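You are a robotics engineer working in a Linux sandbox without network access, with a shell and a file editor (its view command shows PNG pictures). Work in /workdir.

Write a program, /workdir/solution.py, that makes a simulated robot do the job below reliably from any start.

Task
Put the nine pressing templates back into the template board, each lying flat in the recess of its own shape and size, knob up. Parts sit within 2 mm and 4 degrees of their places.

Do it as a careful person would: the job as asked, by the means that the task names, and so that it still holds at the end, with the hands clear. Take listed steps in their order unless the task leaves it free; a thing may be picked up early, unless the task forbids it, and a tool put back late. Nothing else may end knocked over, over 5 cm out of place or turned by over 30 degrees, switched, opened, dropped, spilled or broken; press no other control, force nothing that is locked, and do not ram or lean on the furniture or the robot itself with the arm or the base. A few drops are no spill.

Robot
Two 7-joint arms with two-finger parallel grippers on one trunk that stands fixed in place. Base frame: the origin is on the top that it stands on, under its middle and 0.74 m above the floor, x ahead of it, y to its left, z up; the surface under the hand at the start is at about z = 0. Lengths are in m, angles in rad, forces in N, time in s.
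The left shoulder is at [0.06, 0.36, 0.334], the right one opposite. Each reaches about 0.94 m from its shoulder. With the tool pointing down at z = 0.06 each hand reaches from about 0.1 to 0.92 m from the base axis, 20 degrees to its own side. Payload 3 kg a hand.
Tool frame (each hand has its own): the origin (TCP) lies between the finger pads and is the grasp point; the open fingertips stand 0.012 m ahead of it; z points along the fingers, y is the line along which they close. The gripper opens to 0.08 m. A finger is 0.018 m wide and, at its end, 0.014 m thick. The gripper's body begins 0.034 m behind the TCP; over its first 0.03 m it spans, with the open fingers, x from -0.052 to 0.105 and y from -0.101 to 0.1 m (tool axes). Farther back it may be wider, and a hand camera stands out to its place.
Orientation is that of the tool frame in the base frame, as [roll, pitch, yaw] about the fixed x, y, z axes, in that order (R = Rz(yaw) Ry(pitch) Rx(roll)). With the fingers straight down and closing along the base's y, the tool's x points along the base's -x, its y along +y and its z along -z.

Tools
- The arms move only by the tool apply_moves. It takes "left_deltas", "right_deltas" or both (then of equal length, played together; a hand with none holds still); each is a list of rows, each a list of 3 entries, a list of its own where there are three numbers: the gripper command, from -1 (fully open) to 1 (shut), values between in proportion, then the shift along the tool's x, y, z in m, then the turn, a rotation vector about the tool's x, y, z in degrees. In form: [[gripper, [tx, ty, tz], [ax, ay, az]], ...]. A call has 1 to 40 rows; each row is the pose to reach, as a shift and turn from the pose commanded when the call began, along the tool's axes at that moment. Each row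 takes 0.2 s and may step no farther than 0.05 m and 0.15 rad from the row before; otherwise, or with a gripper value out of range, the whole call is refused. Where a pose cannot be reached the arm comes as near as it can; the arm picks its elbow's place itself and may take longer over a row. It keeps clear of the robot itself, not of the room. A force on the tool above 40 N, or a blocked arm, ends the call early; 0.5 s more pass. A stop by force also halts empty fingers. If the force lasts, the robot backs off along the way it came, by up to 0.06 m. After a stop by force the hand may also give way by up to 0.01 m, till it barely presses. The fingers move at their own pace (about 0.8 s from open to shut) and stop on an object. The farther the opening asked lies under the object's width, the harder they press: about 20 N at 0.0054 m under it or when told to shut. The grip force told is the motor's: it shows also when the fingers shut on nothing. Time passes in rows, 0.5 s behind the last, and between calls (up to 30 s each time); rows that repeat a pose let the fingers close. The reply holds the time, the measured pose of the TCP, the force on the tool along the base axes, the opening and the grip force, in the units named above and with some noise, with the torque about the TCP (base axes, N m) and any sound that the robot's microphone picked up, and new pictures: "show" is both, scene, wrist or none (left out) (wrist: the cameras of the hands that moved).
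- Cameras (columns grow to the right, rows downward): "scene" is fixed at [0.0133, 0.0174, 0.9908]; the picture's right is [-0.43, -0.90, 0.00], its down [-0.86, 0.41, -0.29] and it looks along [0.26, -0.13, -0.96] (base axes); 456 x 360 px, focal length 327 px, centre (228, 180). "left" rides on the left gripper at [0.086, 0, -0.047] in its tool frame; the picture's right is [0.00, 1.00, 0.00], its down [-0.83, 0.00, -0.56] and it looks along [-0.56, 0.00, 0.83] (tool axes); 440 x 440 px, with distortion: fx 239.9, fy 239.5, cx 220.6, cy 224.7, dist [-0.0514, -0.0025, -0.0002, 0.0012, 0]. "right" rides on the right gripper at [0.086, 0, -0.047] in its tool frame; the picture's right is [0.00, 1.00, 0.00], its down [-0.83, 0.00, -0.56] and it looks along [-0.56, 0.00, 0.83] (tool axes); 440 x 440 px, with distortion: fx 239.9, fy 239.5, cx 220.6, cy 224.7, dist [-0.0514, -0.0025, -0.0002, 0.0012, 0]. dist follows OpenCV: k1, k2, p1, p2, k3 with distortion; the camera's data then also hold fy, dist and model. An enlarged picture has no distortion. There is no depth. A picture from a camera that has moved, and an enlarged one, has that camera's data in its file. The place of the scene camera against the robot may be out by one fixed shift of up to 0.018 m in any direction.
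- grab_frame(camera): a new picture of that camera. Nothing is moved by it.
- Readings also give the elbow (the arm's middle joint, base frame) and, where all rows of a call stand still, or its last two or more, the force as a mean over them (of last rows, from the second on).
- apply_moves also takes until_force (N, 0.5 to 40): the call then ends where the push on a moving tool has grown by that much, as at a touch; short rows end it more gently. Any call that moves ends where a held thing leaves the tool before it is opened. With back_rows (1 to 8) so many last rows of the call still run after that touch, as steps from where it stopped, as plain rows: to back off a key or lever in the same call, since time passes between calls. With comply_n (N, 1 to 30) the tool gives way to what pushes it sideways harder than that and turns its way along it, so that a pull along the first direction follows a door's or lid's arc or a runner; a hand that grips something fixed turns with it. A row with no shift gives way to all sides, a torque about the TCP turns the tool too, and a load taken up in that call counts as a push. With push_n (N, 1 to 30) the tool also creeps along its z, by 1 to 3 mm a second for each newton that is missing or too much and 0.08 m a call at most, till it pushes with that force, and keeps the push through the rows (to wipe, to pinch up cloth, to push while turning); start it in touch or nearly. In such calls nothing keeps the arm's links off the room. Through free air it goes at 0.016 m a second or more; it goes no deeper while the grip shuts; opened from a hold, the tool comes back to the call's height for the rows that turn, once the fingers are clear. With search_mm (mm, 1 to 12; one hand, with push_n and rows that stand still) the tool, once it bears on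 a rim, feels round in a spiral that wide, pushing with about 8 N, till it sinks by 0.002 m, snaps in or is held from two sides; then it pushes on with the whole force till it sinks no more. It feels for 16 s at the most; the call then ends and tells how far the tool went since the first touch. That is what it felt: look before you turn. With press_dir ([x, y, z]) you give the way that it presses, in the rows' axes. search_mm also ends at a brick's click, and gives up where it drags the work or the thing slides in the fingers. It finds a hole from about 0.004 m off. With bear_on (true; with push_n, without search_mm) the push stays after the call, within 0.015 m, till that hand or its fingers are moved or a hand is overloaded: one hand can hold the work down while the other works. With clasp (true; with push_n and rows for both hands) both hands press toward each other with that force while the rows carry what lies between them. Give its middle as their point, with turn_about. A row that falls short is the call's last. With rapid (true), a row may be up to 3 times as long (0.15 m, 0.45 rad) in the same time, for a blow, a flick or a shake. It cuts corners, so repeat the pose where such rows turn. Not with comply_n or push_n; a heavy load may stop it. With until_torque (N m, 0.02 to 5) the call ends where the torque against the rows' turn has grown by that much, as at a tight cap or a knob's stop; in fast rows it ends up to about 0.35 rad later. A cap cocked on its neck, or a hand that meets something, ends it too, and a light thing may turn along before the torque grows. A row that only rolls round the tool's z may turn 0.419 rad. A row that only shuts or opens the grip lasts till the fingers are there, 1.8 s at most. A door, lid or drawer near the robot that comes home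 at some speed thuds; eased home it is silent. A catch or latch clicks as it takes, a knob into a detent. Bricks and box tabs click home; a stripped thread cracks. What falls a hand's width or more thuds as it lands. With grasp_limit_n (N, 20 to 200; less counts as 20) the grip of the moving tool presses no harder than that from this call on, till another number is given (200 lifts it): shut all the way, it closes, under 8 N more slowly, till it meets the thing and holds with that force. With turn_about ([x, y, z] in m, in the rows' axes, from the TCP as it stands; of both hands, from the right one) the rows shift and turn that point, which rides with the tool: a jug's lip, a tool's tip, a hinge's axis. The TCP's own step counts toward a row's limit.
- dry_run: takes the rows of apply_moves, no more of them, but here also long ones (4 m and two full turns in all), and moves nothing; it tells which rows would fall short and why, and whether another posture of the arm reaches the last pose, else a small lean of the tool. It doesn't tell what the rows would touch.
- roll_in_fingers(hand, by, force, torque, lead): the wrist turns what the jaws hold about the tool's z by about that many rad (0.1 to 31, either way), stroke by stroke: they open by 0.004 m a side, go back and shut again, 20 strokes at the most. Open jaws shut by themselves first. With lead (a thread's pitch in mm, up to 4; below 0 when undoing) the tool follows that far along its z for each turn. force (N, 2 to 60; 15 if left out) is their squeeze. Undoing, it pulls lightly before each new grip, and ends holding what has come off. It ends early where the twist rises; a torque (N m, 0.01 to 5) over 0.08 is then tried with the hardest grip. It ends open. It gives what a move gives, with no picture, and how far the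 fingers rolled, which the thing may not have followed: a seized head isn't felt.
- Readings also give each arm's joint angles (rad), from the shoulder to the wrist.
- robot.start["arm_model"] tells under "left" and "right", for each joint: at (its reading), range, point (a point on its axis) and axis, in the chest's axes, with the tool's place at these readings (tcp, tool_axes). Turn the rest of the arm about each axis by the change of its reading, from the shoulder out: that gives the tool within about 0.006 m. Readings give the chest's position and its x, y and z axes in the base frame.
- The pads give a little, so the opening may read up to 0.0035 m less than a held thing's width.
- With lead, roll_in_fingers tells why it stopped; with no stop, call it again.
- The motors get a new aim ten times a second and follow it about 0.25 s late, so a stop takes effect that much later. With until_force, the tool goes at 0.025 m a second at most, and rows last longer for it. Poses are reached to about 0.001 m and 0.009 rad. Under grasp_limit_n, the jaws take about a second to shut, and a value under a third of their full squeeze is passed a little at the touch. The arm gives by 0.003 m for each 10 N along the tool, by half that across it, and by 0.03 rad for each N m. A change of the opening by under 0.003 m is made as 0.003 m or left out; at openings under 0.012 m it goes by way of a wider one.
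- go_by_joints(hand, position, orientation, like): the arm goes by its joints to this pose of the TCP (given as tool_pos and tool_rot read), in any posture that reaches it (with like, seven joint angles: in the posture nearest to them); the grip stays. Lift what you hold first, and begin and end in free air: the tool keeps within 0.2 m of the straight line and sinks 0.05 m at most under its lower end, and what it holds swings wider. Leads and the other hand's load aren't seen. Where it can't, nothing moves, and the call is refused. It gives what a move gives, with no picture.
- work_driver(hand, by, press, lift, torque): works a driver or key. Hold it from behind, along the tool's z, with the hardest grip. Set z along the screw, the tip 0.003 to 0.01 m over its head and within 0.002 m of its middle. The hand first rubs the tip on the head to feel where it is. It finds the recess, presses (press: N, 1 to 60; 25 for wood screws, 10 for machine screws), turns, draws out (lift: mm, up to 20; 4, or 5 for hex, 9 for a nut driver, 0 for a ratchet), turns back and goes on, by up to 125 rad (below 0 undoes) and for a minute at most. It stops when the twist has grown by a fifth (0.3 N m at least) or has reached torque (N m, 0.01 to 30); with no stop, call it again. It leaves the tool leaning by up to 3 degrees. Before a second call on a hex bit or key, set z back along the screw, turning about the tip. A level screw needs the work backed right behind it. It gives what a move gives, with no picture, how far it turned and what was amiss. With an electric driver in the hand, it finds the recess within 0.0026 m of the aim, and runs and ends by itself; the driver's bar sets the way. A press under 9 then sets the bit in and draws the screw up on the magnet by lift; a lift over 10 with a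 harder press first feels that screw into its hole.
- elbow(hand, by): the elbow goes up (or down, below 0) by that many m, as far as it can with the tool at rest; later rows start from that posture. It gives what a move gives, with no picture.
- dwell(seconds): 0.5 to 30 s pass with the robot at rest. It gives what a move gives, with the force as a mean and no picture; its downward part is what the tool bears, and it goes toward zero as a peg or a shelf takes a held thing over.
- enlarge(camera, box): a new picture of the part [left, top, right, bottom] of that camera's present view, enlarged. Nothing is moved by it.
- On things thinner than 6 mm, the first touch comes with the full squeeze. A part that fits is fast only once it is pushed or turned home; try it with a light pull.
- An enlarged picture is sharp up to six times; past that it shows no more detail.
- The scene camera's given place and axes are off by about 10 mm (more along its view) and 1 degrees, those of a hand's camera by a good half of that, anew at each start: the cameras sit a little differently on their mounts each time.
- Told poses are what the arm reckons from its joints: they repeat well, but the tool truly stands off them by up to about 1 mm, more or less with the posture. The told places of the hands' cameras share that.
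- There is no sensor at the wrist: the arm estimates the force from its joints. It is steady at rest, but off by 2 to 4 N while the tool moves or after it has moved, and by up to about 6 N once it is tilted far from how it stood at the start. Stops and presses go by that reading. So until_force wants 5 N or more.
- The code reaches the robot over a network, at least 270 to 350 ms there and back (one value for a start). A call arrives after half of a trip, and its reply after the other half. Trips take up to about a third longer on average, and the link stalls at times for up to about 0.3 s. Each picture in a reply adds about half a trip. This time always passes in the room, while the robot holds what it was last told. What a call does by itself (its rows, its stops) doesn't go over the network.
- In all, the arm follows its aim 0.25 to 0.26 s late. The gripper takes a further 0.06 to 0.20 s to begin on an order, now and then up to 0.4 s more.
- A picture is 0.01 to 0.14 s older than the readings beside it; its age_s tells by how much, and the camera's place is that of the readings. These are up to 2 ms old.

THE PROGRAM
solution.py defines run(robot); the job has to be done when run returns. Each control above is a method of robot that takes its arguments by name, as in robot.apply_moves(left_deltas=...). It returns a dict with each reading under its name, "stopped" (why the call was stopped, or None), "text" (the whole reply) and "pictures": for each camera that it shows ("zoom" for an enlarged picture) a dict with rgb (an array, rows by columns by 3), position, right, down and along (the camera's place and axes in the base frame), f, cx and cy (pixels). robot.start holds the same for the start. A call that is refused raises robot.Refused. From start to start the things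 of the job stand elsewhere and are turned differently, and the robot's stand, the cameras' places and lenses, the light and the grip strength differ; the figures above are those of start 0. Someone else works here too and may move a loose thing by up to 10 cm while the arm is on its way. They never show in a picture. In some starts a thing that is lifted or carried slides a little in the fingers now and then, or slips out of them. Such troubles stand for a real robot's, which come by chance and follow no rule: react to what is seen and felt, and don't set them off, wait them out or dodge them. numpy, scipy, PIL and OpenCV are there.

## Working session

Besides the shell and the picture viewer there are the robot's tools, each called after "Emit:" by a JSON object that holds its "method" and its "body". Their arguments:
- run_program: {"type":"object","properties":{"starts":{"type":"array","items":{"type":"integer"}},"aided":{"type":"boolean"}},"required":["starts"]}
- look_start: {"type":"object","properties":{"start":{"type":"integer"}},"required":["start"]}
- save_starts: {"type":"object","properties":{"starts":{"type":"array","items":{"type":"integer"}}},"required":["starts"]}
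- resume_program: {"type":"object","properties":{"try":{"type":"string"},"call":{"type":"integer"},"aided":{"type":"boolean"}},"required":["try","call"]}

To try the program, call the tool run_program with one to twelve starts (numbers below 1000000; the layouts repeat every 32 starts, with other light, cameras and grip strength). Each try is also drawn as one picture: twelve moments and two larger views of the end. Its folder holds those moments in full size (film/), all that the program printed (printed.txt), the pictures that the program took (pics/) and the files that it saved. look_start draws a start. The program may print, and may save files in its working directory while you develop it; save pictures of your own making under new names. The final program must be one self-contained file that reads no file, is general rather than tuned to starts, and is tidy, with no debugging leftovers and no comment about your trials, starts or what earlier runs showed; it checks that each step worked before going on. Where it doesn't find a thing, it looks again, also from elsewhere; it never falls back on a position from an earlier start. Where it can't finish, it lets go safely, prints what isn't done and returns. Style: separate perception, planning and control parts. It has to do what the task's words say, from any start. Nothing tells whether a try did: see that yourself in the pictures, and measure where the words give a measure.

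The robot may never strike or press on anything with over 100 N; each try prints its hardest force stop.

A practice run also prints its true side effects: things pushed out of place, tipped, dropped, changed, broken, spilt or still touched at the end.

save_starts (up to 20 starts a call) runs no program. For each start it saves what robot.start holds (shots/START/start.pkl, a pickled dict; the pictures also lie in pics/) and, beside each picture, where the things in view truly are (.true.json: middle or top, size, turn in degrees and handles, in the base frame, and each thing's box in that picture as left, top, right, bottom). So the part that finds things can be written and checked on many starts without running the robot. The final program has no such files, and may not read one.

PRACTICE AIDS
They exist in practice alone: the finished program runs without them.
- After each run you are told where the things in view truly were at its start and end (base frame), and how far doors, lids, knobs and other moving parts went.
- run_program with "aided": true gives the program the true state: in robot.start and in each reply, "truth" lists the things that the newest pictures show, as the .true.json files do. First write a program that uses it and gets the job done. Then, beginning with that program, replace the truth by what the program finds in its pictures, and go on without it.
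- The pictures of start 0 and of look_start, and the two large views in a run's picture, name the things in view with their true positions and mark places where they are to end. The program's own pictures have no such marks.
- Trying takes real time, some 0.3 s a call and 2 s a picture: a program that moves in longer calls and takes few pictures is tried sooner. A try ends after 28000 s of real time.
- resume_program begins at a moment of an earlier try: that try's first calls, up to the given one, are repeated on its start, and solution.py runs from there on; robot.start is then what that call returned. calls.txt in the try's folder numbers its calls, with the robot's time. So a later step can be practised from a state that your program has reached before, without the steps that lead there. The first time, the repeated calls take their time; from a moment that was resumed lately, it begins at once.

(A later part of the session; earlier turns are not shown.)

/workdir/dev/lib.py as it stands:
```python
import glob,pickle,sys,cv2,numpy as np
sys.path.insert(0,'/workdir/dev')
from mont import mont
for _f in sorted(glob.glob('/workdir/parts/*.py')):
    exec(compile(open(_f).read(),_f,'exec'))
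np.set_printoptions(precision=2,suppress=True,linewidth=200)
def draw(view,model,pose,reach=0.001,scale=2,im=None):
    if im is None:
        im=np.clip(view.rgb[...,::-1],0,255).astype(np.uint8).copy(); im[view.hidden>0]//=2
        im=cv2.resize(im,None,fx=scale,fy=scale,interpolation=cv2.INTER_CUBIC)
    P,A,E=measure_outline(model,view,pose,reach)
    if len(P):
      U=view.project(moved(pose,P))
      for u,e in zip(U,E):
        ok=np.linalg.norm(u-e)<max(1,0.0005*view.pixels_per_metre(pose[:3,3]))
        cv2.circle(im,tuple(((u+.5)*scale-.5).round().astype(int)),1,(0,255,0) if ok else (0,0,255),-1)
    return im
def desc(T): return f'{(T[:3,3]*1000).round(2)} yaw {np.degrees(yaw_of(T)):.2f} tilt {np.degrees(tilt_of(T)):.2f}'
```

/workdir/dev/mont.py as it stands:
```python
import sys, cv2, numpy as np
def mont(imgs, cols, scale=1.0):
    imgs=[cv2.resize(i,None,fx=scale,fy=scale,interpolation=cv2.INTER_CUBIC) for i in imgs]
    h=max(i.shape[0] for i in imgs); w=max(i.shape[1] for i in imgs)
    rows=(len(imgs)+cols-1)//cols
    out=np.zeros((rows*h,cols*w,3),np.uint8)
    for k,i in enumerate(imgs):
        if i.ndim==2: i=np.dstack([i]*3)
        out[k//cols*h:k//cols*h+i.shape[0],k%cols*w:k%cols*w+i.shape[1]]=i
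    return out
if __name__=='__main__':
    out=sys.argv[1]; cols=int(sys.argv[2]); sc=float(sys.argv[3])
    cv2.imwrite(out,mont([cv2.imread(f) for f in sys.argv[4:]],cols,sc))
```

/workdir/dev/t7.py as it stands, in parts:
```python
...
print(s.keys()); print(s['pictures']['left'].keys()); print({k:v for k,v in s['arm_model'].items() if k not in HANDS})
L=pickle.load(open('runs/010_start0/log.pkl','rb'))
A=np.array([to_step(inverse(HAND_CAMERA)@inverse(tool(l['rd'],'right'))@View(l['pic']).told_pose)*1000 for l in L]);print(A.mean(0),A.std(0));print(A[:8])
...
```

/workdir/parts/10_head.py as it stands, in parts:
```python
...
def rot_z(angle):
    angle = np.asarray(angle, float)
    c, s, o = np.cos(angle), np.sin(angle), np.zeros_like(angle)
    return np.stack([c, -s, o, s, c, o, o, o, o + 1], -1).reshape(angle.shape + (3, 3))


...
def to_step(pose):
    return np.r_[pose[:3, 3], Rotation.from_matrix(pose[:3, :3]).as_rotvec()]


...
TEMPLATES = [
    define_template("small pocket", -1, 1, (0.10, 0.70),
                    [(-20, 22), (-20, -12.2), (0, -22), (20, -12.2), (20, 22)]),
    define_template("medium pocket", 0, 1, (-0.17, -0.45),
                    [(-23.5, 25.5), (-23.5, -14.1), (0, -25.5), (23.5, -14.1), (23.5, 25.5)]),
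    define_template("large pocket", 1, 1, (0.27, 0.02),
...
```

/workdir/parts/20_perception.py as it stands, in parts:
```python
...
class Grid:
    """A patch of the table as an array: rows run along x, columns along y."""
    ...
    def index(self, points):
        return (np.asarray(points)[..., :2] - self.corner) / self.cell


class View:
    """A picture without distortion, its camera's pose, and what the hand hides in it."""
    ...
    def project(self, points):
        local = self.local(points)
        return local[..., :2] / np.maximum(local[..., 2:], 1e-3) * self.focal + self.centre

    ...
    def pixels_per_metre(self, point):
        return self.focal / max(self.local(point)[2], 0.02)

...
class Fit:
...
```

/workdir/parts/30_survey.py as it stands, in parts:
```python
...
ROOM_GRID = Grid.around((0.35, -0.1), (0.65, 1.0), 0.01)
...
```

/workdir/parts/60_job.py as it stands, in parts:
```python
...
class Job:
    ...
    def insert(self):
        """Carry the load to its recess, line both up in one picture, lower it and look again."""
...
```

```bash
                    print(f"{template.name}: not seen flat in its recess")
                    self.seated.discard(template)
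                    self.loose[template] = self.room.board @ template.seat

    # -- handling --

    def free_spots(self, hand, count=6):
        """Bare places on the table, well apart, where a template can be laid and taken again."""
        space = ndimage.distance_transform_edt(self.bare) * self.table_grid.cell
        points = at_height(self.table_grid.points()[::4, ::4][space[::4, ::4] > SPOT_RADIUS], 0.0)
        for pose in self.loose.values():
            points = points[np.linalg.norm(points - pose[:3, 3], axis=1) > 0.1]
        points = points[self.room.distance_to_work(points + (0, 0, 0.06)) > 0.059]
        reach = np.linalg.norm(points[:, :2] - SHOULDERS[hand][:2], axis=1)
        costs = (np.abs(reach - 0.42) + 0.3 * np.linalg.norm(points - self.room.board[:3, 3], axis=1)
                 - 2 * np.minimum(self.room.distance_to_things(points + (0, 0, 0.07)), 0.13))
        spots = []
        for point in points[np.argsort(costs)]:
            if len(spots) < count and all(np.linalg.norm(point - spot[:3, 3]) > 0.08 for spot in spots):
                spots.append(make_pose(None, point))
        return spots

    def plan(self, template, spots):
        self.update_room(without=template)
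        return plan_transfer(self.room, self.loose[template], self.room.board @ template.seat, spots)

    def fetch(self, template):
        """Go to a template, look at it closely, take it by its knob and lift it."""
        transfer = self.plan(template, self.free_spots(HANDS[0]))
        hand = transfer.hand
        if hand is None:
            raise Setback("no way to take it was found")
        if hand not in self.cameras.mounts:
            self.calibrate(hand, self.views_round_board(hand))
            self.update_room(without=template)
        expected = self.loose[template]
        stance = stance_above(self.room, hand, expected @ transfer.grasp)
        self.arms.set_opening(hand, KNOB_OPENING)
        self.travel(hand, stance)

        pose = self.sight_template(hand, template)
        if template in self.seated:
            return
        if not is_near(pose, expected, 0.012, 0.15):
            raise Setback("it doesn't lie where it was seen before")
        target = pose @ transfer.grasp
        if not self.arms.can_reach(hand, [raised(target, 0.02), target]):
            self.room.balked.append((hand, stance.joints))
            raise Balk("the hand can't go down to it from here")
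        self.arms.move_exactly(hand, raised(target, 0.02))
        stopped = self.arms.move(hand, target, pace=0.004, until_force=TOUCH_FORCE)
        if not is_near(self.arms.tool(hand), target, 0.003, 0.03):
            raise Setback(f"the hand didn't get down to the knob ({stopped})")
        self.arms.set_opening(hand, 0.0)
        if not self.arms.holds_knob(hand):
            raise Setback("the fingers didn't close on the knob")

        tool = self.arms.tool(hand)
        grip = inverse(tool) @ pose
        grip[1, 3] -= moved(grip, (0.0, 0.0, KNOB_TOP - 0.005))[1]   # the fingers centre the knob
        self.load = Load(hand, template, grip, self.loose.pop(template), transfer.spot)
        self.mark_bare(template, pose)
        self.arms.move(hand, raised(tool, HOVER), pace=0.012)
        self.sight_load(self.cameras.shoot(hand, moved(self.arms.tool(hand), grip[:3, 3]), 0.06))

    def sight_template(self, hand, template):
        """A template's pose from a close look; the notes on it are brought up to date."""
        expected = self.loose.pop(template)
        view = self.cameras.shoot(hand, expected[:3, 3], 0.065)
        if is_near(expected, self.room.board @ template.seat, 0.008, 0.15):
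            if is_seated(template, [view], self.sight_board(hand, view, [(template, expected)])):
                self.seated.add(template)
                return self.room.board @ template.seat
        fit = refit_template(template, [view], expected)
        if fit is None or fit.support < 0.75:
            view = self.cameras.shoot(hand)
            if self.search(template, [view], Grid.around(expected[:2, 3], 0.18, 0.0015)):
                found = refit_template(template, [view], self.loose.pop(template))
                fit = max(filter(None, (fit, found)), key=lambda fit: fit.support, default=None)
        if fit is None:
            raise Setback("it isn't seen where it was")
        self.loose[template] = fit.pose
        return fit.pose

    def mark_bare(self, template, pose):
        if pose[2, 3] < PLATE_THICKNESS:
            outline = moved(pose, at_height(template.outline, 0.0))
            corners = np.round(self.table_grid.index(outline)[:, ::-1]).astype(np.int32)
            footprint = cv2.fillConvexPoly(np.zeros(self.bare.shape, np.uint8), corners, 1)
            self.bare |= cv2.dilate(footprint, disc(5)) > 0

    def sight_load(self, view):
        """Measure how the held template sits in the fingers."""
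        load = self.load
        if not self.arms.holds_knob(load.hand):
            raise Setback("the fingers are empty")
        fit = fit_grip(load.template, view, load.grip)
        if fit.support > 0.5:
            load.grip = inverse(view.tool) @ fit.pose
        return fit

    def carry_above(self, pose):
        """Bring the load to HOVER above a pose; returns the stance taken."""
        load = self.load
        self.update_room()
        stance = stance_above(self.room, load.hand, pose @ inverse(load.grip))
        if stance.joints is None:
            load.spot = load.origin
        self.travel(load.hand, stance)
        return stance

    def lower(self, stance, pose, above):
        """Lower the load from a little above a pose until it touches; returns how high it stays."""
        hand, target = self.load.hand, pose @ inverse(self.load.grip)
        if not self.arms.can_reach(hand, [raised(target, above), target]):
            self.room.balked.append((hand, stance.joints))
            raise Balk("the hand can't go down from here")
        self.arms.move_exactly(hand, raised(target, above))
        self.arms.move(hand, raised(target, -0.0015), pace=0.0015, until_force=TOUCH_FORCE)
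        if not self.arms.holds_knob(hand):
            raise Setback("the fingers are empty")
        return self.arms.tool(hand)[2, 3] - target[2, 3]

    def release(self):
        """Open the fingers, note where the load lies, and draw the hand up."""
        load, tool = self.load, self.arms.tool(self.load.hand)
        self.arms.set_opening(load.hand, KNOB_OPENING)
        self.loose[load.template], self.load = tool @ load.grip, None
        self.arms.move(load.hand, raised(tool, HOVER))

    def set_down(self):
        load = self.load
        stance = self.carry_above(load.spot)
        self.sight_load(self.cameras.shoot(load.hand, moved(self.arms.tool(load.hand), load.grip[:3, 3]), 0.06))
        self.lower(stance, load.spot, 0.012)
        self.release()

    def insert(self):
        """Carry the load to its recess, line both up in one picture, lower it and look again."""
        load, hand, template = self.load, self.load.hand, self.load.template
        stance = self.carry_above(self.room.board @ template.seat)
        held = moved(self.arms.tool(hand), load.grip[:3, 3])
        view = self.cameras.shoot(hand, held - (0.0, 0.0, HOVER / 2), 0.085)
        fit = self.sight_load(view)
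        seat = self.sight_board(hand, view, [(template, fit.pose)]) @ template.seat
        height = self.lower(stance, seat, RECESS_DEPTH + 0.004)
        if height > 0.0015 and load.misses:
            self.arms.feel_in(hand)
            height = (self.arms.tool(hand) @ load.grip)[2, 3] - seat[2, 3]
        if height > 0.0015:
            load.misses += 1
            if load.misses > 2:
                load.spot = load.origin
            raise Setback(f"it stayed {1000 * height:.1f} mm above its seat")
        self.release()
        self.sight_template(hand, template)


def run(robot):
    job = Job(robot)
    try:
        job.run()
    except Setback as setback:
        print(f"Stopped early: {setback}")
    finally:
        job.finish()
E
cat > dev/harness.py <<'E'


# ===== development harness (not part of the final program) =====
import pickle, time, traceback
np.set_printoptions(precision=2, suppress=True, linewidth=200)
LOG, EVENTS, STATE = [], [], {'truth': {}, 'pic': -1}
def desc(T): return f'{(T[:3,3]*1000).round(1)} y{np.degrees(yaw_of(T)):.1f} t{np.degrees(tilt_of(T)):.1f}'
def sdesc(T):
    s = to_step(T); return f'{(s[:3]*1000).round(1)} {np.degrees(s[3:]).round(1)}'
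_notes = open('notes.txt', 'w')
def note(*a): print(f"[{STATE.get('t',0):.0f}s c{len(LOG)} p{STATE['pic']}]", *a, file=_notes, flush=True)
_print = print
def print(*a, **k):
    _print(*a, **k)
    if 'file' not in k: note('##', *a)
class Logged:
    def __init__(s, robot):
        s._r, s.start, s.Refused = robot, robot.start, robot.Refused
    def __getattr__(s, name):
        def f(**k):
            try: r = getattr(s._r, name)(**k)
            except s._r.Refused as e:
                LOG.append((name, k, str(e))); note('REFUSED', name, e); raise
            LOG.append((name, k, {a: b for a, b in r.items() if a != 'pictures'}))
            STATE['t'] = r.get('time_s', STATE.get('t', 0))
            if r.get('pictures'): STATE['pic'] += 1
            for t in r.get('truth') or []: STATE['truth'][t['name']] = t
            if name == 'dry_run' and 'every row is in' not in r['text']: note('DRY', r['text'][:300])
            if r.get('stopped'): note('stopped', name, r['stopped'])
            if name == 'go_by_joints':
                d = np.array(r[k['hand'] + '_joint angles']) - k['like']
                if abs(d).max() > 0.2: note('posture off', np.array(k['like']), d)
            return r
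        return f
PICS = []
_vinit = View.__init__
def _view_init(s, picture, *a):
    _vinit(s, picture, *a); s.id = len(PICS); PICS.append(({k: v for k, v in picture.items() if k != 'rgb'}, cv2.imencode('.png', np.asarray(picture['rgb']))[1], a))
View.__init__ = _view_init
def freeze(x):
    if isinstance(x, View): return ('view', x.id, x.pose.copy(), x.grey.copy(), np.packbits(x.hidden))
    if isinstance(x, Template): return ('template', x.name)
    if isinstance(x, Fit): return ('fit', x.pose, x.support, x.count, x.information)
    if isinstance(x, Grid): return ('grid', x.corner, x.cell, x.shape)
    if isinstance(x, (list, tuple, set)): return [freeze(v) for v in x]
    if isinstance(x, dict): return [(freeze(k), freeze(v)) for k, v in x.items()]
    return x.copy() if isinstance(x, np.ndarray) else x
def truth_of(name):
    t = STATE['truth'].get(name + ' template')
    return '' if t is None else f"TRUE {np.array(t['centre'])*1000} y{t['yaw']} t{t.get('tilt')}"
def spy(name, tell, owner=None):
    f = getattr(owner, name) if owner else globals()[name]
    def g(*a, **k):
        t0 = time.time(); before = freeze(a[1:] if owner else a)
        r = f(*a, **k)
        if not owner and name in ('fit_grip', 'is_seated', 'refit_template', 'calibrate_mount'): EVENTS.append((name, before, freeze(r), dict(STATE['truth'])))
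        text = tell(r, *a)
        if text: note(name, text, f'({time.time()-t0:.1f}s)')
        return r
    setattr(owner, name, g) if owner else globals().__setitem__(name, g)
def _seated(r, t, views, board):
    seat = board @ t.seat; f = fit_pose(TemplateModel(t, sunk=True), views, seat, SEAT_LEEWAY, CLOSE_SEARCH)
    return f'{t.name} {r} sup {f.support:.2f} n{f.count} {sdesc(inverse(seat) @ f.pose)} {truth_of(t.name)}'
def _board(r, job, hand, view, extra=()):
    EVENTS.append(('sight_board', freeze([view, job.seated, list(job.loose.items()) + list(extra)]), r, dict(STATE['truth'])))
    f = fit_pose(job.board_model(extra), [view], r, FLAT, CLOSE_SEARCH[-1:])
    return f'{desc(r)} sup {f.support:.2f} n{f.count}'
spy('fit_grip', lambda r, t, v, g: f'{t.name} sup {r.support:.2f} n{r.count} change {sdesc(inverse(g) @ inverse(v.tool) @ r.pose)} w{v.opening}')
spy('is_seated', _seated)
spy('refit_template', lambda r, t, v, g: f'{t.name} ' + ('None' if r is None else f'sup {r.support:.2f} n{r.count} {desc(r.pose)} {truth_of(t.name)}'))
spy('calibrate_mount', lambda r, s: f'{sdesc(r[0])} board {desc(r[1])} {[(round(f.support, 2), f.count) for _, f in s]}')
spy('search', lambda r, job, t, *a: f'{t.name} {desc(job.loose[t]) if r else None}', Job)
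spy('plan', lambda r, job, t, spots: (spots or r.hand is None) and f'{t.name} {r.cost:.1f} {r.hand} lean {0 if r.hand is None else np.pi - tilt_of(r.grasp):.2f} spot {None if r.spot is None else desc(r.spot)}', Job)
spy('sight_board', _board, Job)
spy('lower', lambda r, job, st, pose, ab: f'height {r*1000:.1f} off {sdesc(inverse(pose) @ job.arms.tool(job.load.hand) @ job.load.grip)} F{job.arms.readings[job.load.hand + "_force"]} q{job.arms.joints(job.load.hand)}', Job)
def _heights(r, job):
    EVENTS.append(('survey', freeze([job.loose, job.room.board, job.bare, job.table_grid, job.cameras.mounts, job.cameras.greys]), None, dict(STATE['truth'])))
spy('survey', _heights, Job)
spy('map_heights', lambda r, *a: EVENTS.append(('heights', None, r, None)))
_run = run
def run(robot):
    try:
        _run(Logged(robot))
    except Exception:
        traceback.print_exc(); note(traceback.format_exc()); raise
    finally:
        pickle.dump(dict(log=LOG, events=EVENTS, pics=PICS, start={k: v for k, v in robot.start.items() if k != 'pictures'}), open('log.pkl', 'wb'))
E
cat > dev/build.sh <<'E'
#!/bin/sh
cd /workdir; cat parts/*.py > solution.py
[ "$1" = final ] || cat dev/harness.py >> solution.py
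python3 -c "import ast;ast.parse(open('solution.py').read())" && wc -l solution.py
E
chmod +x dev/build.sh; dev/build.sh; cat > dev/t9.py <<'E'
from t8 import *
for i in range(0,32):
    r,poses=truth_room(i);board=r.board;R=Room();R.resting=r.resting;R.joints=dict(r.joints);out=[]
    for x,ys in ((0.06,(0.28,0,-0.28)),(-0.14,(-0.28,0,0.28))):
        for y in ys:
            st=viewing_stance(R,'right',np.r_[board[:2,3]+(x,y),0],np.array([0,0,0.44]))
            rt=plan_route(R,'right',st.joints) if st.joints is not None else None
            if rt: R.joints['right']=st.joints
            out.append(f'{st.cost:.1f}/{rt and len(rt)}')
    print(i,out)
E
cd dev && cd .. && time python3 dev/t9.py | head -40
```

```text
1946 solution.py
0 ['0.3/2', '0.1/1', '0.1/1', '0.1/1', '0.1/1', '0.2/1']
1 ['0.3/2', '0.2/1', '0.1/1', '0.1/1', '0.1/1', '0.2/1']
2 ['0.3/2', '0.1/1', '0.1/1', '0.1/1', '0.1/1', '0.2/1']
3 ['0.2/2', '0.1/1', '0.1/1', '0.1/1', '0.1/1', '0.2/1']
4 ['0.3/2', '0.1/1', '0.1/1', '0.1/1', '0.1/1', '0.2/1']
5 ['0.3/2', '0.2/1', '0.1/1', '0.1/1', '0.1/1', '0.2/1']
6 ['0.2/1', '0.1/1', '0.1/1', '0.1/1', '0.1/1', '0.1/1']
7 ['0.3/2', '0.2/1', '0.1/1', '0.1/1', '0.1/1', '0.2/1']
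8 ['0.2/1', '0.1/1', '0.1/1', '0.1/1', '0.1/1', '0.1/1']
9 ['0.3/2', '0.2/1', '0.1/1', '0.1/1', '0.1/1', '0.2/1']
10 ['0.3/2', '0.1/1', '0.1/1', '0.1/1', '0.1/1', '0.2/1']
11 ['0.3/2', '0.1/1', '0.1/1', '0.1/1', '0.1/1', '0.2/1']
12 ['0.1/1', '0.1/1', '0.1/1', '0.2/1', '0.1/1', '0.2/1']
13 ['0.3/2', '0.2/1', '0.1/1', '0.1/1', '0.1/1', '0.2/1']
14 ['0.3/2', '0.1/1', '0.1/1', '0.1/1', '0.1/1', '0.2/1']
15 ['0.3/2', '0.1/1', '0.1/1', '0.1/1', '0.1/1', '0.2/1']
16 ['0.3/2', '0.2/1', '0.1/1', '0.1/1', '0.1/1', '0.2/1']
17 ['0.3/2', '0.1/1', '0.1/1', '0.1/1', '0.1/1', '0.2/1']
18 ['0.3/2', '0.1/1', '0.1/1', '0.1/1', '0.1/1', '0.2/1']
19 ['0.3/2', '0.1/1', '0.1/1', '0.1/1', '0.1/1', '0.2/1']
20 ['0.3/2', '0.2/1', '0.1/1', '0.1/1', '0.1/1', '0.2/1']
21 ['0.3/2', '0.2/1', '0.1/1', '0.1/1', '0.1/1', '0.2/1']
22 ['0.3/2', '0.1/1', '0.1/1', '0.1/1', '0.1/1', '0.2/1']
23 ['0.2/1', '0.1/1', '0.1/1', '0.1/1', '0.1/1', '0.2/1']
24 ['0.3/2', '0.1/1', '0.1/1', '0.1/1', '0.1/1', '0.2/1']
25 ['0.3/2', '0.2/1', '0.1/1', '0.1/1', '0.1/1', '0.2/1']
26 ['0.2/2', '0.1/1', '0.1/1', '0.1/1', '0.1/1', '0.2/1']
27 ['0.2/2', '0.1/1', '0.1/1', '0.1/1', '0.1/1', '0.2/1']
28 ['0.3/2', '0.1/1', '0.1/1', '0.1/1', '0.1/1', '0.2/1']
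29 ['0.2/1', '0.1/1', '0.1/1', '0.1/1', '0.1/1', '0.1/1']
30 ['0.3/2', '0.1/1', '0.1/1', '0.1/1', '0.1/1', '0.2/1']
31 ['0.3/2', '0.1/1', '0.1/1', '0.1/1', '0.1/1', '0.2/1']
real	0m20.599s
user	0m19.647s
sys	0m0.959s
```

Emit:
{"method": "run_program", "body": {"starts": [0], "aided": true}}

```text
start 0: the program ran to its end; ended at 1041 s after 639 calls; force stops 0; side effects: none; picture: runs/012_start0/film.png
truly, at the start (base frame, m): template board middle [0.4, -0.115, 0.01], turned -90.0 degrees; cuff template middle [0.354, -0.315, 0.012], turned -165.0 degrees; placket template middle [0.245, -0.125, 0.012], turned 82.0 degrees; flap template middle [0.206, -0.008, 0.012], turned -30.0 degrees; red collar template middle [0.258, -0.39, 0.012], turned 43.0 degrees; round pocket template middle [0.102, 0.039, 0.012], turned 98.0 degrees; green collar template middle [0.197, 0.103, 0.012], turned 108.0 degrees; small pocket template middle [0.167, -0.143, 0.012], turned -160.0 degrees; medium pocket template middle [0.556, 0.099, 0.012], turned -55.0 degrees; large pocket template middle [0.381, -0.401, 0.012], turned 159.0 degrees; brass punch middle [0.498, -0.5, 0.038], turned -90.0 degrees; black punch middle [0.498, -0.55, 0.038], turned -90.0 degrees; black die middle [0.446, -0.5, 0.024], turned -90.0 degrees; punch block middle [0.472, -0.525, 0.012], turned -90.0 degrees; brass die middle [0.446, -0.55, 0.024], turned -90.0 degrees; template leaflet middle [0.64, -0.163, 0.133], turned -90.0 degrees
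truly, at the end (base frame, m): template board middle [0.4, -0.117, 0.01], turned -89.0 degrees; cuff template middle [0.354, -0.315, 0.012], turned -165.0 degrees; placket template middle [0.327, -0.119, 0.026], turned -89.0 degrees; flap template middle [0.326, -0.205, 0.026], turned -89.0 degrees; red collar template middle [0.398, -0.031, 0.026], turned -89.0 degrees; round pocket template middle [0.102, 0.039, 0.012], turned 98.0 degrees; green collar template middle [0.4, -0.204, 0.026], turned -89.0 degrees; small pocket template middle [0.472, -0.028, 0.026], turned -89.0 degrees; medium pocket template middle [0.475, -0.116, 0.026], turned -89.0 degrees; large pocket template middle [0.475, -0.205, 0.026], turned -89.0 degrees; black punch middle [0.498, -0.55, 0.038], turned -90.0 degrees; brass punch middle [0.498, -0.5, 0.038], turned -90.0 degrees; brass die middle [0.446, -0.55, 0.024], turned -90.0 degrees; black die middle [0.446, -0.5, 0.024], turned -90.0 degrees; punch block middle [0.472, -0.525, 0.012], turned -90.0 degrees; slug pan middle [0.345, -0.614, 0.007], turned -96.0 degrees
o way there; nothing moved
flap: go_by_joints was refused: it found no way there; nothing moved
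flap: go_by_joints was refused: it found no way there; nothing moved
flap: in its recess
placket: it stayed 8.3 mm above its seat
placket: it stayed 1.6 mm above its seat
placket: the fingers didn't close on the knob
placket: it isn't seen where it was
large pocket: in its recess
medium pocket: the fingers are empty
medium pocket: it has left the fingers
medium pocket: in its recess
small pocket: it doesn't lie where it was seen before
red collar: in its recess
round pocket: no way to take it was found
round pocket: no way to take it was found
round pocket: no way to take it was found
round pocket: no way to take it was found
round pocket: no way to take it was found
round pocket: no way to take it was found
round pocket: no way to take it was found
medium pocket: not seen flat in its recess
medium pocket: in its recess
round pocket: no way to take it was found
round pocket: no way to take it was found
round pocket: no way to take it was found
round pocket: no way to take it was found
round pocket: no way to take it was found
round pocket: no way to take it was found
round pocket: no way to take it was found
cuff: no way to take it was found
cuff: no way to take it was found
cuff: no way to take it was found
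cuff: no way to take it was found
cuff: no way to take it was found
cuff: no way to take it was found
cuff: no way to take it was found
placket: no way to take it was found
placket: no way to take it was found
placket: no way to take it was found
placket: no way to take it was found
placket: no way to take it was found
placket: no way to take it was found
placket: no way to take it was found
medium pocket: not seen flat in its recess
red collar: not seen flat in its recess
medium pocket: in its recess
red collar: in its recess
round pocket: no way to take it was found
round pocket: no way to take it was found
round pocket: no way to take it was found
round pocket: no way to take it was found
round pocket: no way to take it was found
round pocket: no way to take it was found
round pocket: no way to take it was found
placket: no way to take it was found
placket: no way to take it was found
placket: no way to take it was found
placket: no way to take it was found
placket: no way to take it was found
placket: no way to take it was found
placket: no way to take it was found
medium pocket: not seen flat in its recess
Not done: medium pocket, round pocket, placket
```

```bash
cd /workdir; grep -v "no way to take\|plan .* inf None" runs/012_start0/notes.txt | cut -c1-210 | head -150
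```

```text
[78s c60 p18] calibrate_mount [ 1.7  0.4 -4.6] [-0.3  0.5 -0.1] board [ 399.3 -115.6   18.9] y-90.0 t0.0 [(0.84, 704), (0.86, 716), (0.95, 732), (0.96, 711), (0.67, 538), (0.82, 547)] (0.4s)
[100s c69 p21] calibrate_mount [ 2.4  0.4 -5.3] [-0.3  0.5 -0.1] board [ 399.6 -115.2   19.3] y-89.9 t0.0 [(0.89, 741), (0.73, 603), (0.78, 641), (0.84, 704), (0.96, 771), (0.74, 606)] (0.6s)
[100s c69 p21] search small pocket [ 165.5 -143.7    0.5] y-160.4 t0.4 (0.7s)
[100s c69 p21] search medium pocket [556.   98.5   0.7] y-54.5 t0.3 (0.5s)
[100s c69 p21] search large pocket [ 380.  -402.2    1.5] y160.0 t0.1 (0.5s)
[100s c69 p21] search red collar [ 256.6 -390.     1.1] y42.8 t0.3 (0.5s)
[100s c69 p21] search round pocket [102.   39.    0.8] y98.5 t0.5 (0.3s)
[100s c69 p21] search green collar [195.3 103.    0.7] y107.7 t0.4 (0.4s)
[100s c69 p21] search cuff [325.3 -27.6  18.1] y-89.9 t0.5 (3.6s)
[100s c69 p21] search placket [ 244.2 -125.9   -1.1] y81.7 t0.3 (2.3s)
[100s c69 p21] search flap [205.6  -7.3   0.3] y-29.8 t0.3 (0.4s)
[100s c69 p21] plan cuff 0.3 right lean 0.00 spot None (0.5s)
[130s c73 p22] sight_board [ 401.  -114.8   18.7] y-89.9 t0.2 sup 0.93 n127 (0.0s)
[130s c73 p22] is_seated cuff False sup 0.93 n107 [ 0.7 -1.6 -1. ] [-0.8  0.2  0.2] TRUE [ 354. -315.   12.] y-165.0 t0 (0.0s)
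[130s c73 p22] refit_template cuff None (0.0s)
[132s c75 p23] search cuff None (4.6s)
[132s c75 p23] ## cuff: it isn't seen where it was
[141s c78 p24] search cuff [ 353.5 -315.9    1.4] y-164.7 t0.1 (3.6s)
[141s c78 p24] plan green collar 0.8 right lean 0.00 spot None (0.7s)
[149s c81 p25] refit_template green collar sup 0.93 n101 [195.6 104.7   0.3] y108.1 t0.0 TRUE [197. 103.  12.] y108.0 t0 (0.0s)
[163s c91 p26] fit_grip green collar sup 1.00 n83 change [ 1.2 -0.4 -0.1] [-0.2  0.1 -0.1] w0.0145 (0.0s)
[172s c95 p27] fit_grip green collar sup 0.90 n74 change [-0.4 -4.2 -0.3] [ 4.6 -0.2 -0.2] w0.0145 (0.1s)
[172s c95 p27] sight_board [ 399.  -114.7   19.4] y-90.0 t0.1 sup 0.84 n195 (0.0s)
[178s c99 p27] stopped apply_moves stopped in row 6 (right hand): the force on the tool changed by as much as was asked; the commanded pose now lies on the row's line, as far along as the tool got
[178s c99 p27] lower height 4.2 off [-0.4 -0.3  4.2] [-0.1  0.4 -0.1] F[-0.4, 0.4, 1.8] q[ 0.28  0.26  0.13  2.72 -0.    0.23 -3.09] (6.7s)
[178s c99 p27] ## green collar: it stayed 4.2 mm above its seat
[183s c103 p28] fit_grip green collar sup 0.95 n77 change [-0.5 -0.1 -0.7] [ 3.6 -1.9  0.7] w0.0145 (0.1s)
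[183s c103 p28] sight_board [ 399.  -114.6   19.1] y-90.1 t0.1 sup 0.87 n204 (0.0s)
[190s c108 p28] stopped apply_moves stopped in row 6 (right hand): the force on the tool changed by as much as was asked; the commanded pose now lies on the row's line, as far along as the tool got
[190s c108 p28] lower height 4.0 off [-0.1  0.   4. ] [-0.  -0.4 -0.1] F[0.2, 1.2, 1.4] q[ 0.21  0.27  0.19  2.68  0.09  0.31 -3.17] (8.1s)
[207s c109 p28] ## green collar: it stayed 2.4 mm above its seat
[212s c113 p29] fit_grip green collar sup 0.84 n69 change [ 0.9 -0.1  1.5] [ 3.  -2.1  4.5] w0.0145 (0.1s)
[212s c113 p29] sight_board [ 398.8 -114.6   19.4] y-90.0 t0.1 sup 0.87 n221 (0.0s)
[220s c119 p29] stopped apply_moves stopped in row 5 (right hand): the force on the tool changed by as much as was asked; the commanded pose now lies on the row's line, as far along as the tool got
[220s c119 p29] lower height 6.2 off [0.6 0.5 6.2] [ 0.2 -0.5 -0.2] F[-1.2, 0.9, 2.0] q[ 0.12  0.28  0.26  2.66  0.18  0.36 -3.2 ] (10.3s)
[243s c124 p30] sight_board [ 399.  -114.6   19.7] y-89.9 t0.1 sup 0.96 n191 (0.0s)
[243s c124 p30] is_seated green collar True sup 1.00 n109 [0.8 0.3 0.4] [ 0.3  0.  -0. ] TRUE [ 400. -203.   26.] y-90.0 t0 (0.0s)
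[243s c124 p30] ## green collar: in its recess
[243s c124 p30] plan flap 2.1 right lean 0.00 spot None (2.1s)
[249s c127 p31] refit_template flap sup 0.94 n95 [205.1  -7.1   1.9] y-29.6 t0.0 TRUE [206.  -8.  12.] y-30.0 t0 (0.0s)
[262s c137 p32] fit_grip flap sup 1.00 n75 change [-0.6  0.3  0. ] [-0.1 -0.1 -0.1] w0.0149 (0.0s)
[269s c139 p32] stopped go_by_joints stopped (right hand): the held thing left the tool; the commanded pose is now the measured one
[269s c139 p32] posture off [-1.16  0.6   2.07  2.49 -1.14  1.4  -1.91] [ 0.44 -0.15 -0.37  0.14  0.19 -0.38 -0.14]
[269s c139 p32] ## flap: the move was stopped: stopped (right hand): the held thing left the tool; the commanded pose is now the measured one
[269s c139 p32] ## flap: it has left the fingers
[275s c144 p33] search flap [301.3 -65.6  18.9] y-47.8 t0.0 (0.9s)
[275s c144 p33] plan flap 1.3 right lean 0.00 spot None (1.7s)
[283s c147 p34] refit_template flap sup 0.75 n76 [301.8 -64.7  20.5] y-47.9 t0.0 TRUE [301. -65.  31.] y-48.0 t0 (0.0s)
[292s c154 p35] fit_grip flap sup 0.77 n54 change [-0.   0.9  0.1] [0.1 0.  0.1] w0.0149 (0.1s)
[300s c158 p35] REFUSED go_by_joints it found no way there; nothing moved
[300s c158 p35] ## flap: go_by_joints was refused: it found no way there; nothing moved
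[306s c161 p35] REFUSED go_by_joints it found no way there; nothing moved
[306s c161 p35] ## flap: go_by_joints was refused: it found no way there; nothing moved
[311s c164 p35] REFUSED go_by_joints it found no way there; nothing moved
[311s c164 p35] ## flap: go_by_joints was refused: it found no way there; nothing moved
[318s c168 p36] fit_grip flap sup 1.00 n71 change [-0.  -0.3  0. ] [ 0.1 -0.   0.1] w0.0149 (0.0s)
[318s c168 p36] sight_board [ 399.9 -114.8   19.6] y-89.9 t0.2 sup 0.81 n315 (0.0s)
[323s c171 p36] stopped apply_moves stopped in row 8 (right hand): the force on the tool changed by as much as was asked; the commanded pose now lies on the row's line, as far along as the tool got
[323s c171 p36] lower height -0.0 off [-0.2 -0.1 -0. ] [-0.1 -0.3  0.1] F[0.3, 0.8, 2.7] q[ 0.02  0.23  0.28  2.88 -0.93  0.08  0.88] (6.7s)
[328s c175 p37] sight_board [ 401.  -115.    18.7] y-89.8 t0.1 sup 0.87 n89 (0.0s)
[328s c175 p37] is_seated flap True sup 1.00 n101 [-0.1 -1.4  1.2] [-0.6  0.3 -0.1] TRUE [ 325. -203.   26.] y-90.0 t0 (0.0s)
[328s c175 p37] ## flap: in its recess
[328s c175 p37] plan placket 2.5 left lean 0.00 spot None (2.4s)
[348s c185 p40] calibrate_mount [-5.   0.6  7.4] [ 0.2  0.3 -0.1] board [ 399.8 -114.9   19.1] y-90.0 t0.0 [(0.89, 604), (0.73, 475), (0.77, 514)] (0.2s)
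[355s c189 p41] refit_template placket sup 0.99 n99 [ 245.4 -123.9   -0.6] y81.9 t0.0 TRUE [ 245. -125.   12.] y82.0 t0 (0.0s)
[367s c197 p42] fit_grip placket sup 1.00 n63 change [-0.5  1.   0.8] [-1.5  1.6 -0.7] w0.0145 (0.0s)
[374s c201 p43] fit_grip placket sup 1.00 n62 change [-0.  -1.1  0.1] [-0.  -0.  -0.1] w0.0145 (0.0s)
[374s c201 p43] sight_board [ 400.1 -115.1   19.7] y-90.1 t0.1 sup 0.88 n178 (0.0s)
[383s c207 p43] lower height -0.1 off [-0.2 -0.3 -0.1] [ 0.2 -0.   0.1] F[-0.9, -0.5, 3.0] q[ 0.84  0.54  0.19  2.23 -0.3   0.35 -0.98] (10.8s)
[388s c211 p44] sight_board [ 400.1 -115.2   19.4] y-90.0 t0.0 sup 1.00 n73 (0.0s)
[388s c211 p44] is_seated placket False sup 0.87 n89 [-4.5  2.4  9.2] [-5.3  2.6 -1. ] TRUE [ 326. -115.   26.] y-89.0 t0 (0.0s)
[388s c211 p44] refit_template placket sup 0.81 n81 [ 328.  -112.7   21.9] y-88.6 t0.0 TRUE [ 326. -115.   26.] y-89.0 t0 (0.0s)
[388s c211 p44] plan placket 0.5 right lean 0.00 spot None (0.5s)
[402s c217 p45] refit_template placket sup 0.87 n88 [ 327.3 -112.5   22.8] y-89.0 t0.0 TRUE [ 326. -115.   26.] y-89.0 t0 (0.0s)
[414s c225 p46] fit_grip placket sup 0.99 n69 change [ 0.2  0.5 -3.3] [ 3.5 -1.8  0.9] w0.0142 (0.1s)
[417s c228 p47] fit_grip placket sup 0.99 n68 change [ 0.2 -0.2  0. ] [-0.   0.   0.1] w0.0142 (0.0s)
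[417s c228 p47] sight_board [ 399.1 -114.8   19.9] y-89.9 t0.2 sup 0.81 n155 (0.0s)
[425s c234 p47] stopped apply_moves stopped in row 4 (right hand): the force on the tool changed by as much as was asked; the commanded pose now lies on the row's line, as far along as the tool got
[425s c234 p47] lower height 8.3 off [-0.4  0.2  8.3] [ 0.1  0.1 -0. ] F[-0.3, -0.3, 0.3] q[ 0.59  0.21  0.16  2.8   0.17  0.16 -3.42] (10.1s)
[425s c234 p47] ## placket: it stayed 8.3 mm above its seat
[429s c238 p48] fit_grip placket sup 0.94 n62 change [ 0.3 -0.7  0.4] [-0.3  0.1 -1.4] w0.0142 (0.0s)
[429s c238 p48] sight_board [ 398.9 -115.    20. ] y-89.9 t0.2 sup 0.86 n166 (0.0s)
[437s c244 p48] stopped apply_moves stopped in row 4 (right hand): the force on the tool changed by as much as was asked; the commanded pose now lies on the row's line, as far along as the tool got
[437s c244 p48] lower height 8.5 off [ 0.5 -0.   8.5] [-0.  -0.2 -0.1] F[1.1, 1.0, 0.2] q[ 0.57  0.21  0.17  2.8   0.11  0.16 -3.4 ] (10.7s)
[453s c245 p48] stopped apply_moves stopped in row 3 (right hand): it sank and bears again, or is held from two sides; the commanded pose is now the measured one
[453s c245 p48] ## placket: it stayed 1.6 mm above its seat
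[456s c247 p48] posture off [ 0.14 -0.01  0.61  2.83  0.19  0.35 -3.45] [ 0.35  0.   -0.35 -0.   -0.02 -0.    0.01]
[458s c249 p49] fit_grip placket sup 1.00 n65 change [ 1.7 -0.4 -0.1] [ 0.1 -0.   2.1] w0.0149 (0.0s)
[458s c249 p49] sight_board [ 398.5 -116.6   19.9] y-89.5 t0.2 sup 0.80 n160 (0.0s)
[467s c255 p49] stopped apply_moves stopped in row 7 (right hand): the force on the tool changed by as much as was asked; the commanded pose now lies on the row's line, as far along as the tool got
[467s c255 p49] lower height 1.8 off [0.1 0.4 1.8] [-0.  0. -0.] F[1.1, 0.5, 1.4] q[ 0.51  0.24  0.21  2.79  0.07  0.14 -3.34] (11.8s)
[472s c256 p49] stopped apply_moves stopped in row 3 (right hand): it sank and bears again, or is held from two sides; the commanded pose is now the measured one
[477s c260 p50] sight_board [ 398.7 -117.3   19.5] y-89.3 t0.1 sup 0.93 n69 (0.0s)
[477s c260 p50] is_seated placket False sup 0.98 n99 [-3.6  3.   8.4] [-7.8  1.4 -0.5] TRUE [ 326. -118.   26.] y-89.0 t0 (0.0s)
[477s c260 p50] refit_template placket sup 1.00 n100 [ 326.6 -115.9   21.7] y-89.1 t0.0 TRUE [ 326. -118.   26.] y-89.0 t0 (0.0s)
[477s c260 p50] plan placket 0.5 right lean 0.00 spot None (0.5s)
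[480s c261 p50] posture off [ 0.67 -0.03  0.07  2.85  0.01  0.33 -2.77] [-0.23 -0.    0.23 -0.    0.02  0.   -0.02]
[481s c263 p51] sight_board [ 398.8 -117.1   19.3] y-89.4 t0.1 sup 1.00 n81 (0.0s)
[481s c263 p51] is_seated placket False sup 0.97 n101 [-1.6  2.7  6.5] [-9.5 -0.4  0.2] TRUE [ 326. -118.   26.] y-89.0 t0 (0.0s)
[481s c263 p51] refit_template placket sup 1.00 n102 [ 327.6 -116.4   22.2] y-89.2 t0.0 TRUE [ 326. -118.   26.] y-89.0 t0 (0.0s)
[491s c270 p52] fit_grip placket sup 1.00 n77 change [ 0.6 -3.8 -7. ] [-1.9 -1.2  0.6] w0.0142 (0.1s)
[493s c271 p52] posture off [ 0.61 -0.04  0.13  2.87 -0.    0.28 -2.75] [-0.2   0.    0.21 -0.    0.03  0.   -0.02]
[494s c273 p53] fit_grip placket sup 0.91 n71 change [-0.2 -0.1 -0.1] [-0.   0.  -0.1] w0.0142 (0.1s)
[494s c273 p53] sight_board [ 398.6 -117.2   19.4] y-89.4 t0.1 sup 0.89 n169 (0.0s)
[503s c279 p53] stopped apply_moves stopped in row 8 (right hand): the force on the tool changed by as much as was asked; the commanded pose now lies on the row's line, as far along as the tool got
[503s c279 p53] lower height 0.4 off [-0.3  0.   0.4] [ 0.5 -0.1  0. ] F[0.4, 0.2, 2.3] q[ 0.57  0.23  0.07  2.81 -0.44  0.06 -2.42] (11.3s)
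[508s c283 p54] sight_board [ 398.8 -117.2   19.4] y-89.4 t0.1 sup 1.00 n75 (0.0s)
[508s c283 p54] is_seated placket False sup 1.00 n103 [-1.4  3.1  7.4] [-9.4 -0.5  0.3] TRUE [ 326. -119.   26.] y-90.0 t0 (0.0s)
[508s c283 p54] refit_template placket sup 1.00 n102 [ 328.  -116.7   22.9] y-89.1 t0.0 TRUE [ 326. -119.   26.] y-90.0 t0 (0.1s)
[508s c283 p54] plan placket 0.5 right lean 0.00 spot None (0.6s)
[514s c286 p55] refit_template placket sup 0.87 n92 [ 326.6 -123.8   28.2] y-89.3 t5.8 TRUE [ 326. -119.   26.] y-90.0 t0 (0.0s)
[522s c292 p55] ## placket: the fingers didn't close on the knob
[526s c294 p55] plan placket 0.4 right lean 0.00 spot None (0.4s)
[529s c297 p56] refit_template placket None (0.0s)
[531s c299 p57] search placket [ 326.9 -119.5   21.1] y-89.3 t0.2 (1.6s)
[531s c299 p57] refit_template placket None (0.0s)
[531s c299 p57] ## placket: it isn't seen where it was
[531s c299 p57] plan large pocket 3.0 right lean 0.00 spot None (1.4s)
[538s c300 p57] posture off [-0.01 -0.03 -0.12  2.96 -0.02  0.21  1.1 ] [-0.19 -0.    0.2   0.    0.03  0.   -0.02]
[540s c302 p58] refit_template large pocket sup 0.86 n115 [ 380.1 -401.5    1.8] y159.6 t0.0 TRUE [ 381. -401.   12.] y159.0 t0 (0.0s)
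[553s c312 p59] fit_grip large pocket sup 0.99 n77 change [0.7 0.5 0.3] [ 0.2 -0.1 -0. ] w0.0149 (0.0s)
[558s c315 p60] fit_grip large pocket sup 0.91 n72 change [-0.6 -0.7 -0.3] [-0.   0.1 -0.1] w0.0149 (0.1s)
[558s c315 p60] sight_board [ 399.5 -116.7   19.6] y-89.3 t0.1 sup 0.87 n199 (0.0s)
[567s c321 p60] stopped apply_moves stopped in row 8 (right hand): the force on the tool changed by as much as was asked; the commanded pose now lies on the row's line, as far along as the tool got
[567s c321 p60] lower height 0.6 off [0.5 0.3 0.6] [0.3 0.3 0.2] F[0.4, 0.2, 2.3] q[ 0.16  0.37  0.15  2.55 -0.22  0.24 -0.21] (11.1s)
[572s c325 p61] sight_board [ 399.6 -116.9   19.2] y-89.3 t0.0 sup 0.95 n73 (0.0s)
[572s c325 p61] is_seated large pocket True sup 1.00 n134 [0.6 0.1 0.8] [-0.2 -0.4 -0. ] TRUE [ 475. -205.   26.] y-89.0 t0 (0.0s)
[572s c325 p61] ## large pocket: in its recess
[572s c325 p61] plan medium pocket 4.5 right lean 0.00 spot None (1.4s)
[584s c330 p62] refit_template medium pocket sup 0.98 n104 [554.8  96.6  -0. ] y-53.9 t3.7 TRUE [556.  99.  12.] y-55.0 t0 (0.0s)
[596s c338 p62] stopped apply_moves stopped in row 7 (right hand): the held thing left the tool; the commanded pose is now the measured one
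[598s c340 p63] ## medium pocket: the fingers are empty
[598s c340 p63] ## medium pocket: it has left the fingers
[604s c344 p64] search medium pocket [539.8 104.2   2.7] y-78.5 t0.0 (0.2s)
[604s c344 p64] plan medium pocket 1.8 right lean 0.00 spot None (1.0s)
[615s c348 p65] refit_template medium pocket sup 0.82 n96 [541.8 104.    0.3] y-78.5 t0.0 TRUE [541. 105.  12.] y-79.0 t0 (0.0s)
[628s c358 p66] fit_grip medium pocket sup 0.98 n62 change [ 0.5  1.7 -1.3] [ 2.8 -0.3  0.9] w0.0145 (0.1s)
[634s c362 p67] fit_grip medium pocket sup 0.90 n56 change [ 2.4  1.7 -2. ] [ 3.  -0.6  0.9] w0.0145 (0.1s)
[634s c362 p67] sight_board [ 399.6 -117.5   19.9] y-89.2 t0.1 sup 0.77 n137 (0.0s)
[640s c366 p67] lower height 0.4 off [-0.1  0.2  0.3] [0.2 0.2 0.1] F[-0.4, 0.2, 4.2] q[ 0.26  0.43  0.24  2.38 -0.08  0.42  1.1 ] (8.4s)
[645s c370 p68] sight_board [ 399.6 -117.5   19.5] y-89.2 t0.1 sup 1.00 n61 (0.0s)
[645s c370 p68] is_seated medium pocket False sup 0.83 n97 [-4.1 -3.   5.1] [-1.3  6.8  0.5] TRUE [ 472. -113.   30.] y-89.0 t7 (0.0s)
[645s c370 p68] refit_template medium pocket sup 0.97 n113 [ 471.5 -113.7   17.9] y-87.8 t8.3 TRUE [ 472. -113.   30.] y-89.0 t7 (0.0s)
[645s c370 p68] plan medium pocket 0.3 right lean 0.00 spot None (0.4s)
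[649s c373 p69] sight_board [ 399.8 -117.5   19.7] y-89.1 t0.2 sup 1.00 n77 (0.0s)
[649s c373 p69] is_seated medium pocket False sup 0.83 n90 [-4.  -2.3  4.5] [-2.5  5.8  0.1] TRUE [ 472. -113.   30.] y-89.0 t7 (0.0s)
[649s c373 p69] refit_template medium pocket sup 0.77 n90 [ 473.7 -112.7   16.5] y-88.7 t0.0 TRUE [ 472. -113.   30.] y-89.0 t7 (0.0s)
[662s c382 p70] fit_grip medium pocket sup 0.70 n43 change [-0.   2.6  0.2] [-0.   0.  -0.5] w0.0149 (0.1s)
[665s c385 p71] fit_grip medium pocket sup 0.75 n45 change [0.1 0.3 0. ] [0.  0.  0.1] w0.0149 (0.1s)
[665s c385 p71] sight_board [ 399.9 -117.5   19.7] y-89.2 t0.1 sup 0.83 n151 (0.0s)
```

```bash
cd /workdir; cat > dev/rp.py <<'E'
from lib import *
TN={t.name:t for t in TEMPLATES}
class Run:
    def __init__(s,n):
        s.dir=glob.glob(f'/workdir/runs/{int(n):03d}_*')[0];d=pickle.load(open(s.dir+'/log.pkl','rb'));s.log,s.events,s.pics,s.start=d['log'],d['events'],d['pics'],d['start']
    def view(s,i):
        p,png,a=s.pics[i];v=View(dict(p,rgb=cv2.imdecode(png,1)),*a);v.id=i;return v
    def thaw(s,x):
        if isinstance(x,tuple) and x and isinstance(x[0],str):
            if x[0]=='view':
                v=s.view(x[1]);v.pose,v.grey=x[2],x[3];v.hidden=np.unpackbits(x[4])[:v.hidden.size].reshape(v.hidden.shape);return v
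            if x[0]=='template': return TN[x[1]]
            if x[0]=='fit': return Fit(*x[1:])
            if x[0]=='grid': return Grid(*x[1:])
        if isinstance(x,(list,tuple)): return [s.thaw(v) for v in x]
        return x
    def ev(s,name): return [(s.thaw(a),s.thaw(r),T) for n,a,r,T in s.events if n==name]
def sdesc(T):
    s=to_step(T); return f'{(s[:3]*1000).round(1)} {np.degrees(s[3:]).round(1)}'
def label(im,t,y=16):
    cv2.putText(im,t,(3,y),0,0.55,(0,0,0),3);cv2.putText(im,t,(3,y),0,0.55,(0,255,255),1);return im
def crop(im,v,pt,half,scale=2,size=400):
    c=v.project(pt)*scale;r=half*v.pixels_per_metre(pt)*scale;k=size/2/r
    return cv2.warpAffine(im,np.array([[k,0,size/2-k*c[0]],[0,k,size/2-k*c[1]]]),(size,size),flags=cv2.INTER_AREA)
def hmap(H,T=None,k=5):
    im=cv2.applyColorMap(np.clip(H/0.28*255,0,255).astype(np.uint8),cv2.COLORMAP_TURBO);im[H==0]=200
    im=cv2.resize(im,None,fx=k,fy=k,interpolation=cv2.INTER_NEAREST)
    for n,t in (T or {}).items():
        c=np.array([[1,1],[1,-1],[-1,-1],[-1,1]])*np.array(t['size'][:2])/2@rot_z(np.radians(t['yaw']))[:2,:2].T+t['centre'][:2]
        cv2.polylines(im,[((ROOM_GRID.index(c)[:,::-1]+.5)*k).astype(int)],True,(0,0,0))
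    return np.ascontiguousarray(im[::-1,::-1])[k*15:-k*15,k*15:-k*5]
E
python3 - <<'E'
import sys;sys.path.insert(0,'dev')
from rp import *
r=Run(12);a,_,T=r.ev('survey')[0];H=r.ev('heights')[-1][1]
bare=a[2]
ims=[hmap(H,T),cv2.resize(bare[::-1,::-1].astype(np.uint8)*255,None,fx=1.5,fy=1.5)]
top=mont(ims,2)
vs=mont([np.clip(r.view(i).rgb[...,::-1],0,255).astype(np.uint8) for i in range(1,19,3)],6,0.68)
cv2.imwrite('view/a.png',mont([top,vs],1)[:top.shape[0]+vs.shape[0]])
E
```

```text
(no output)
```

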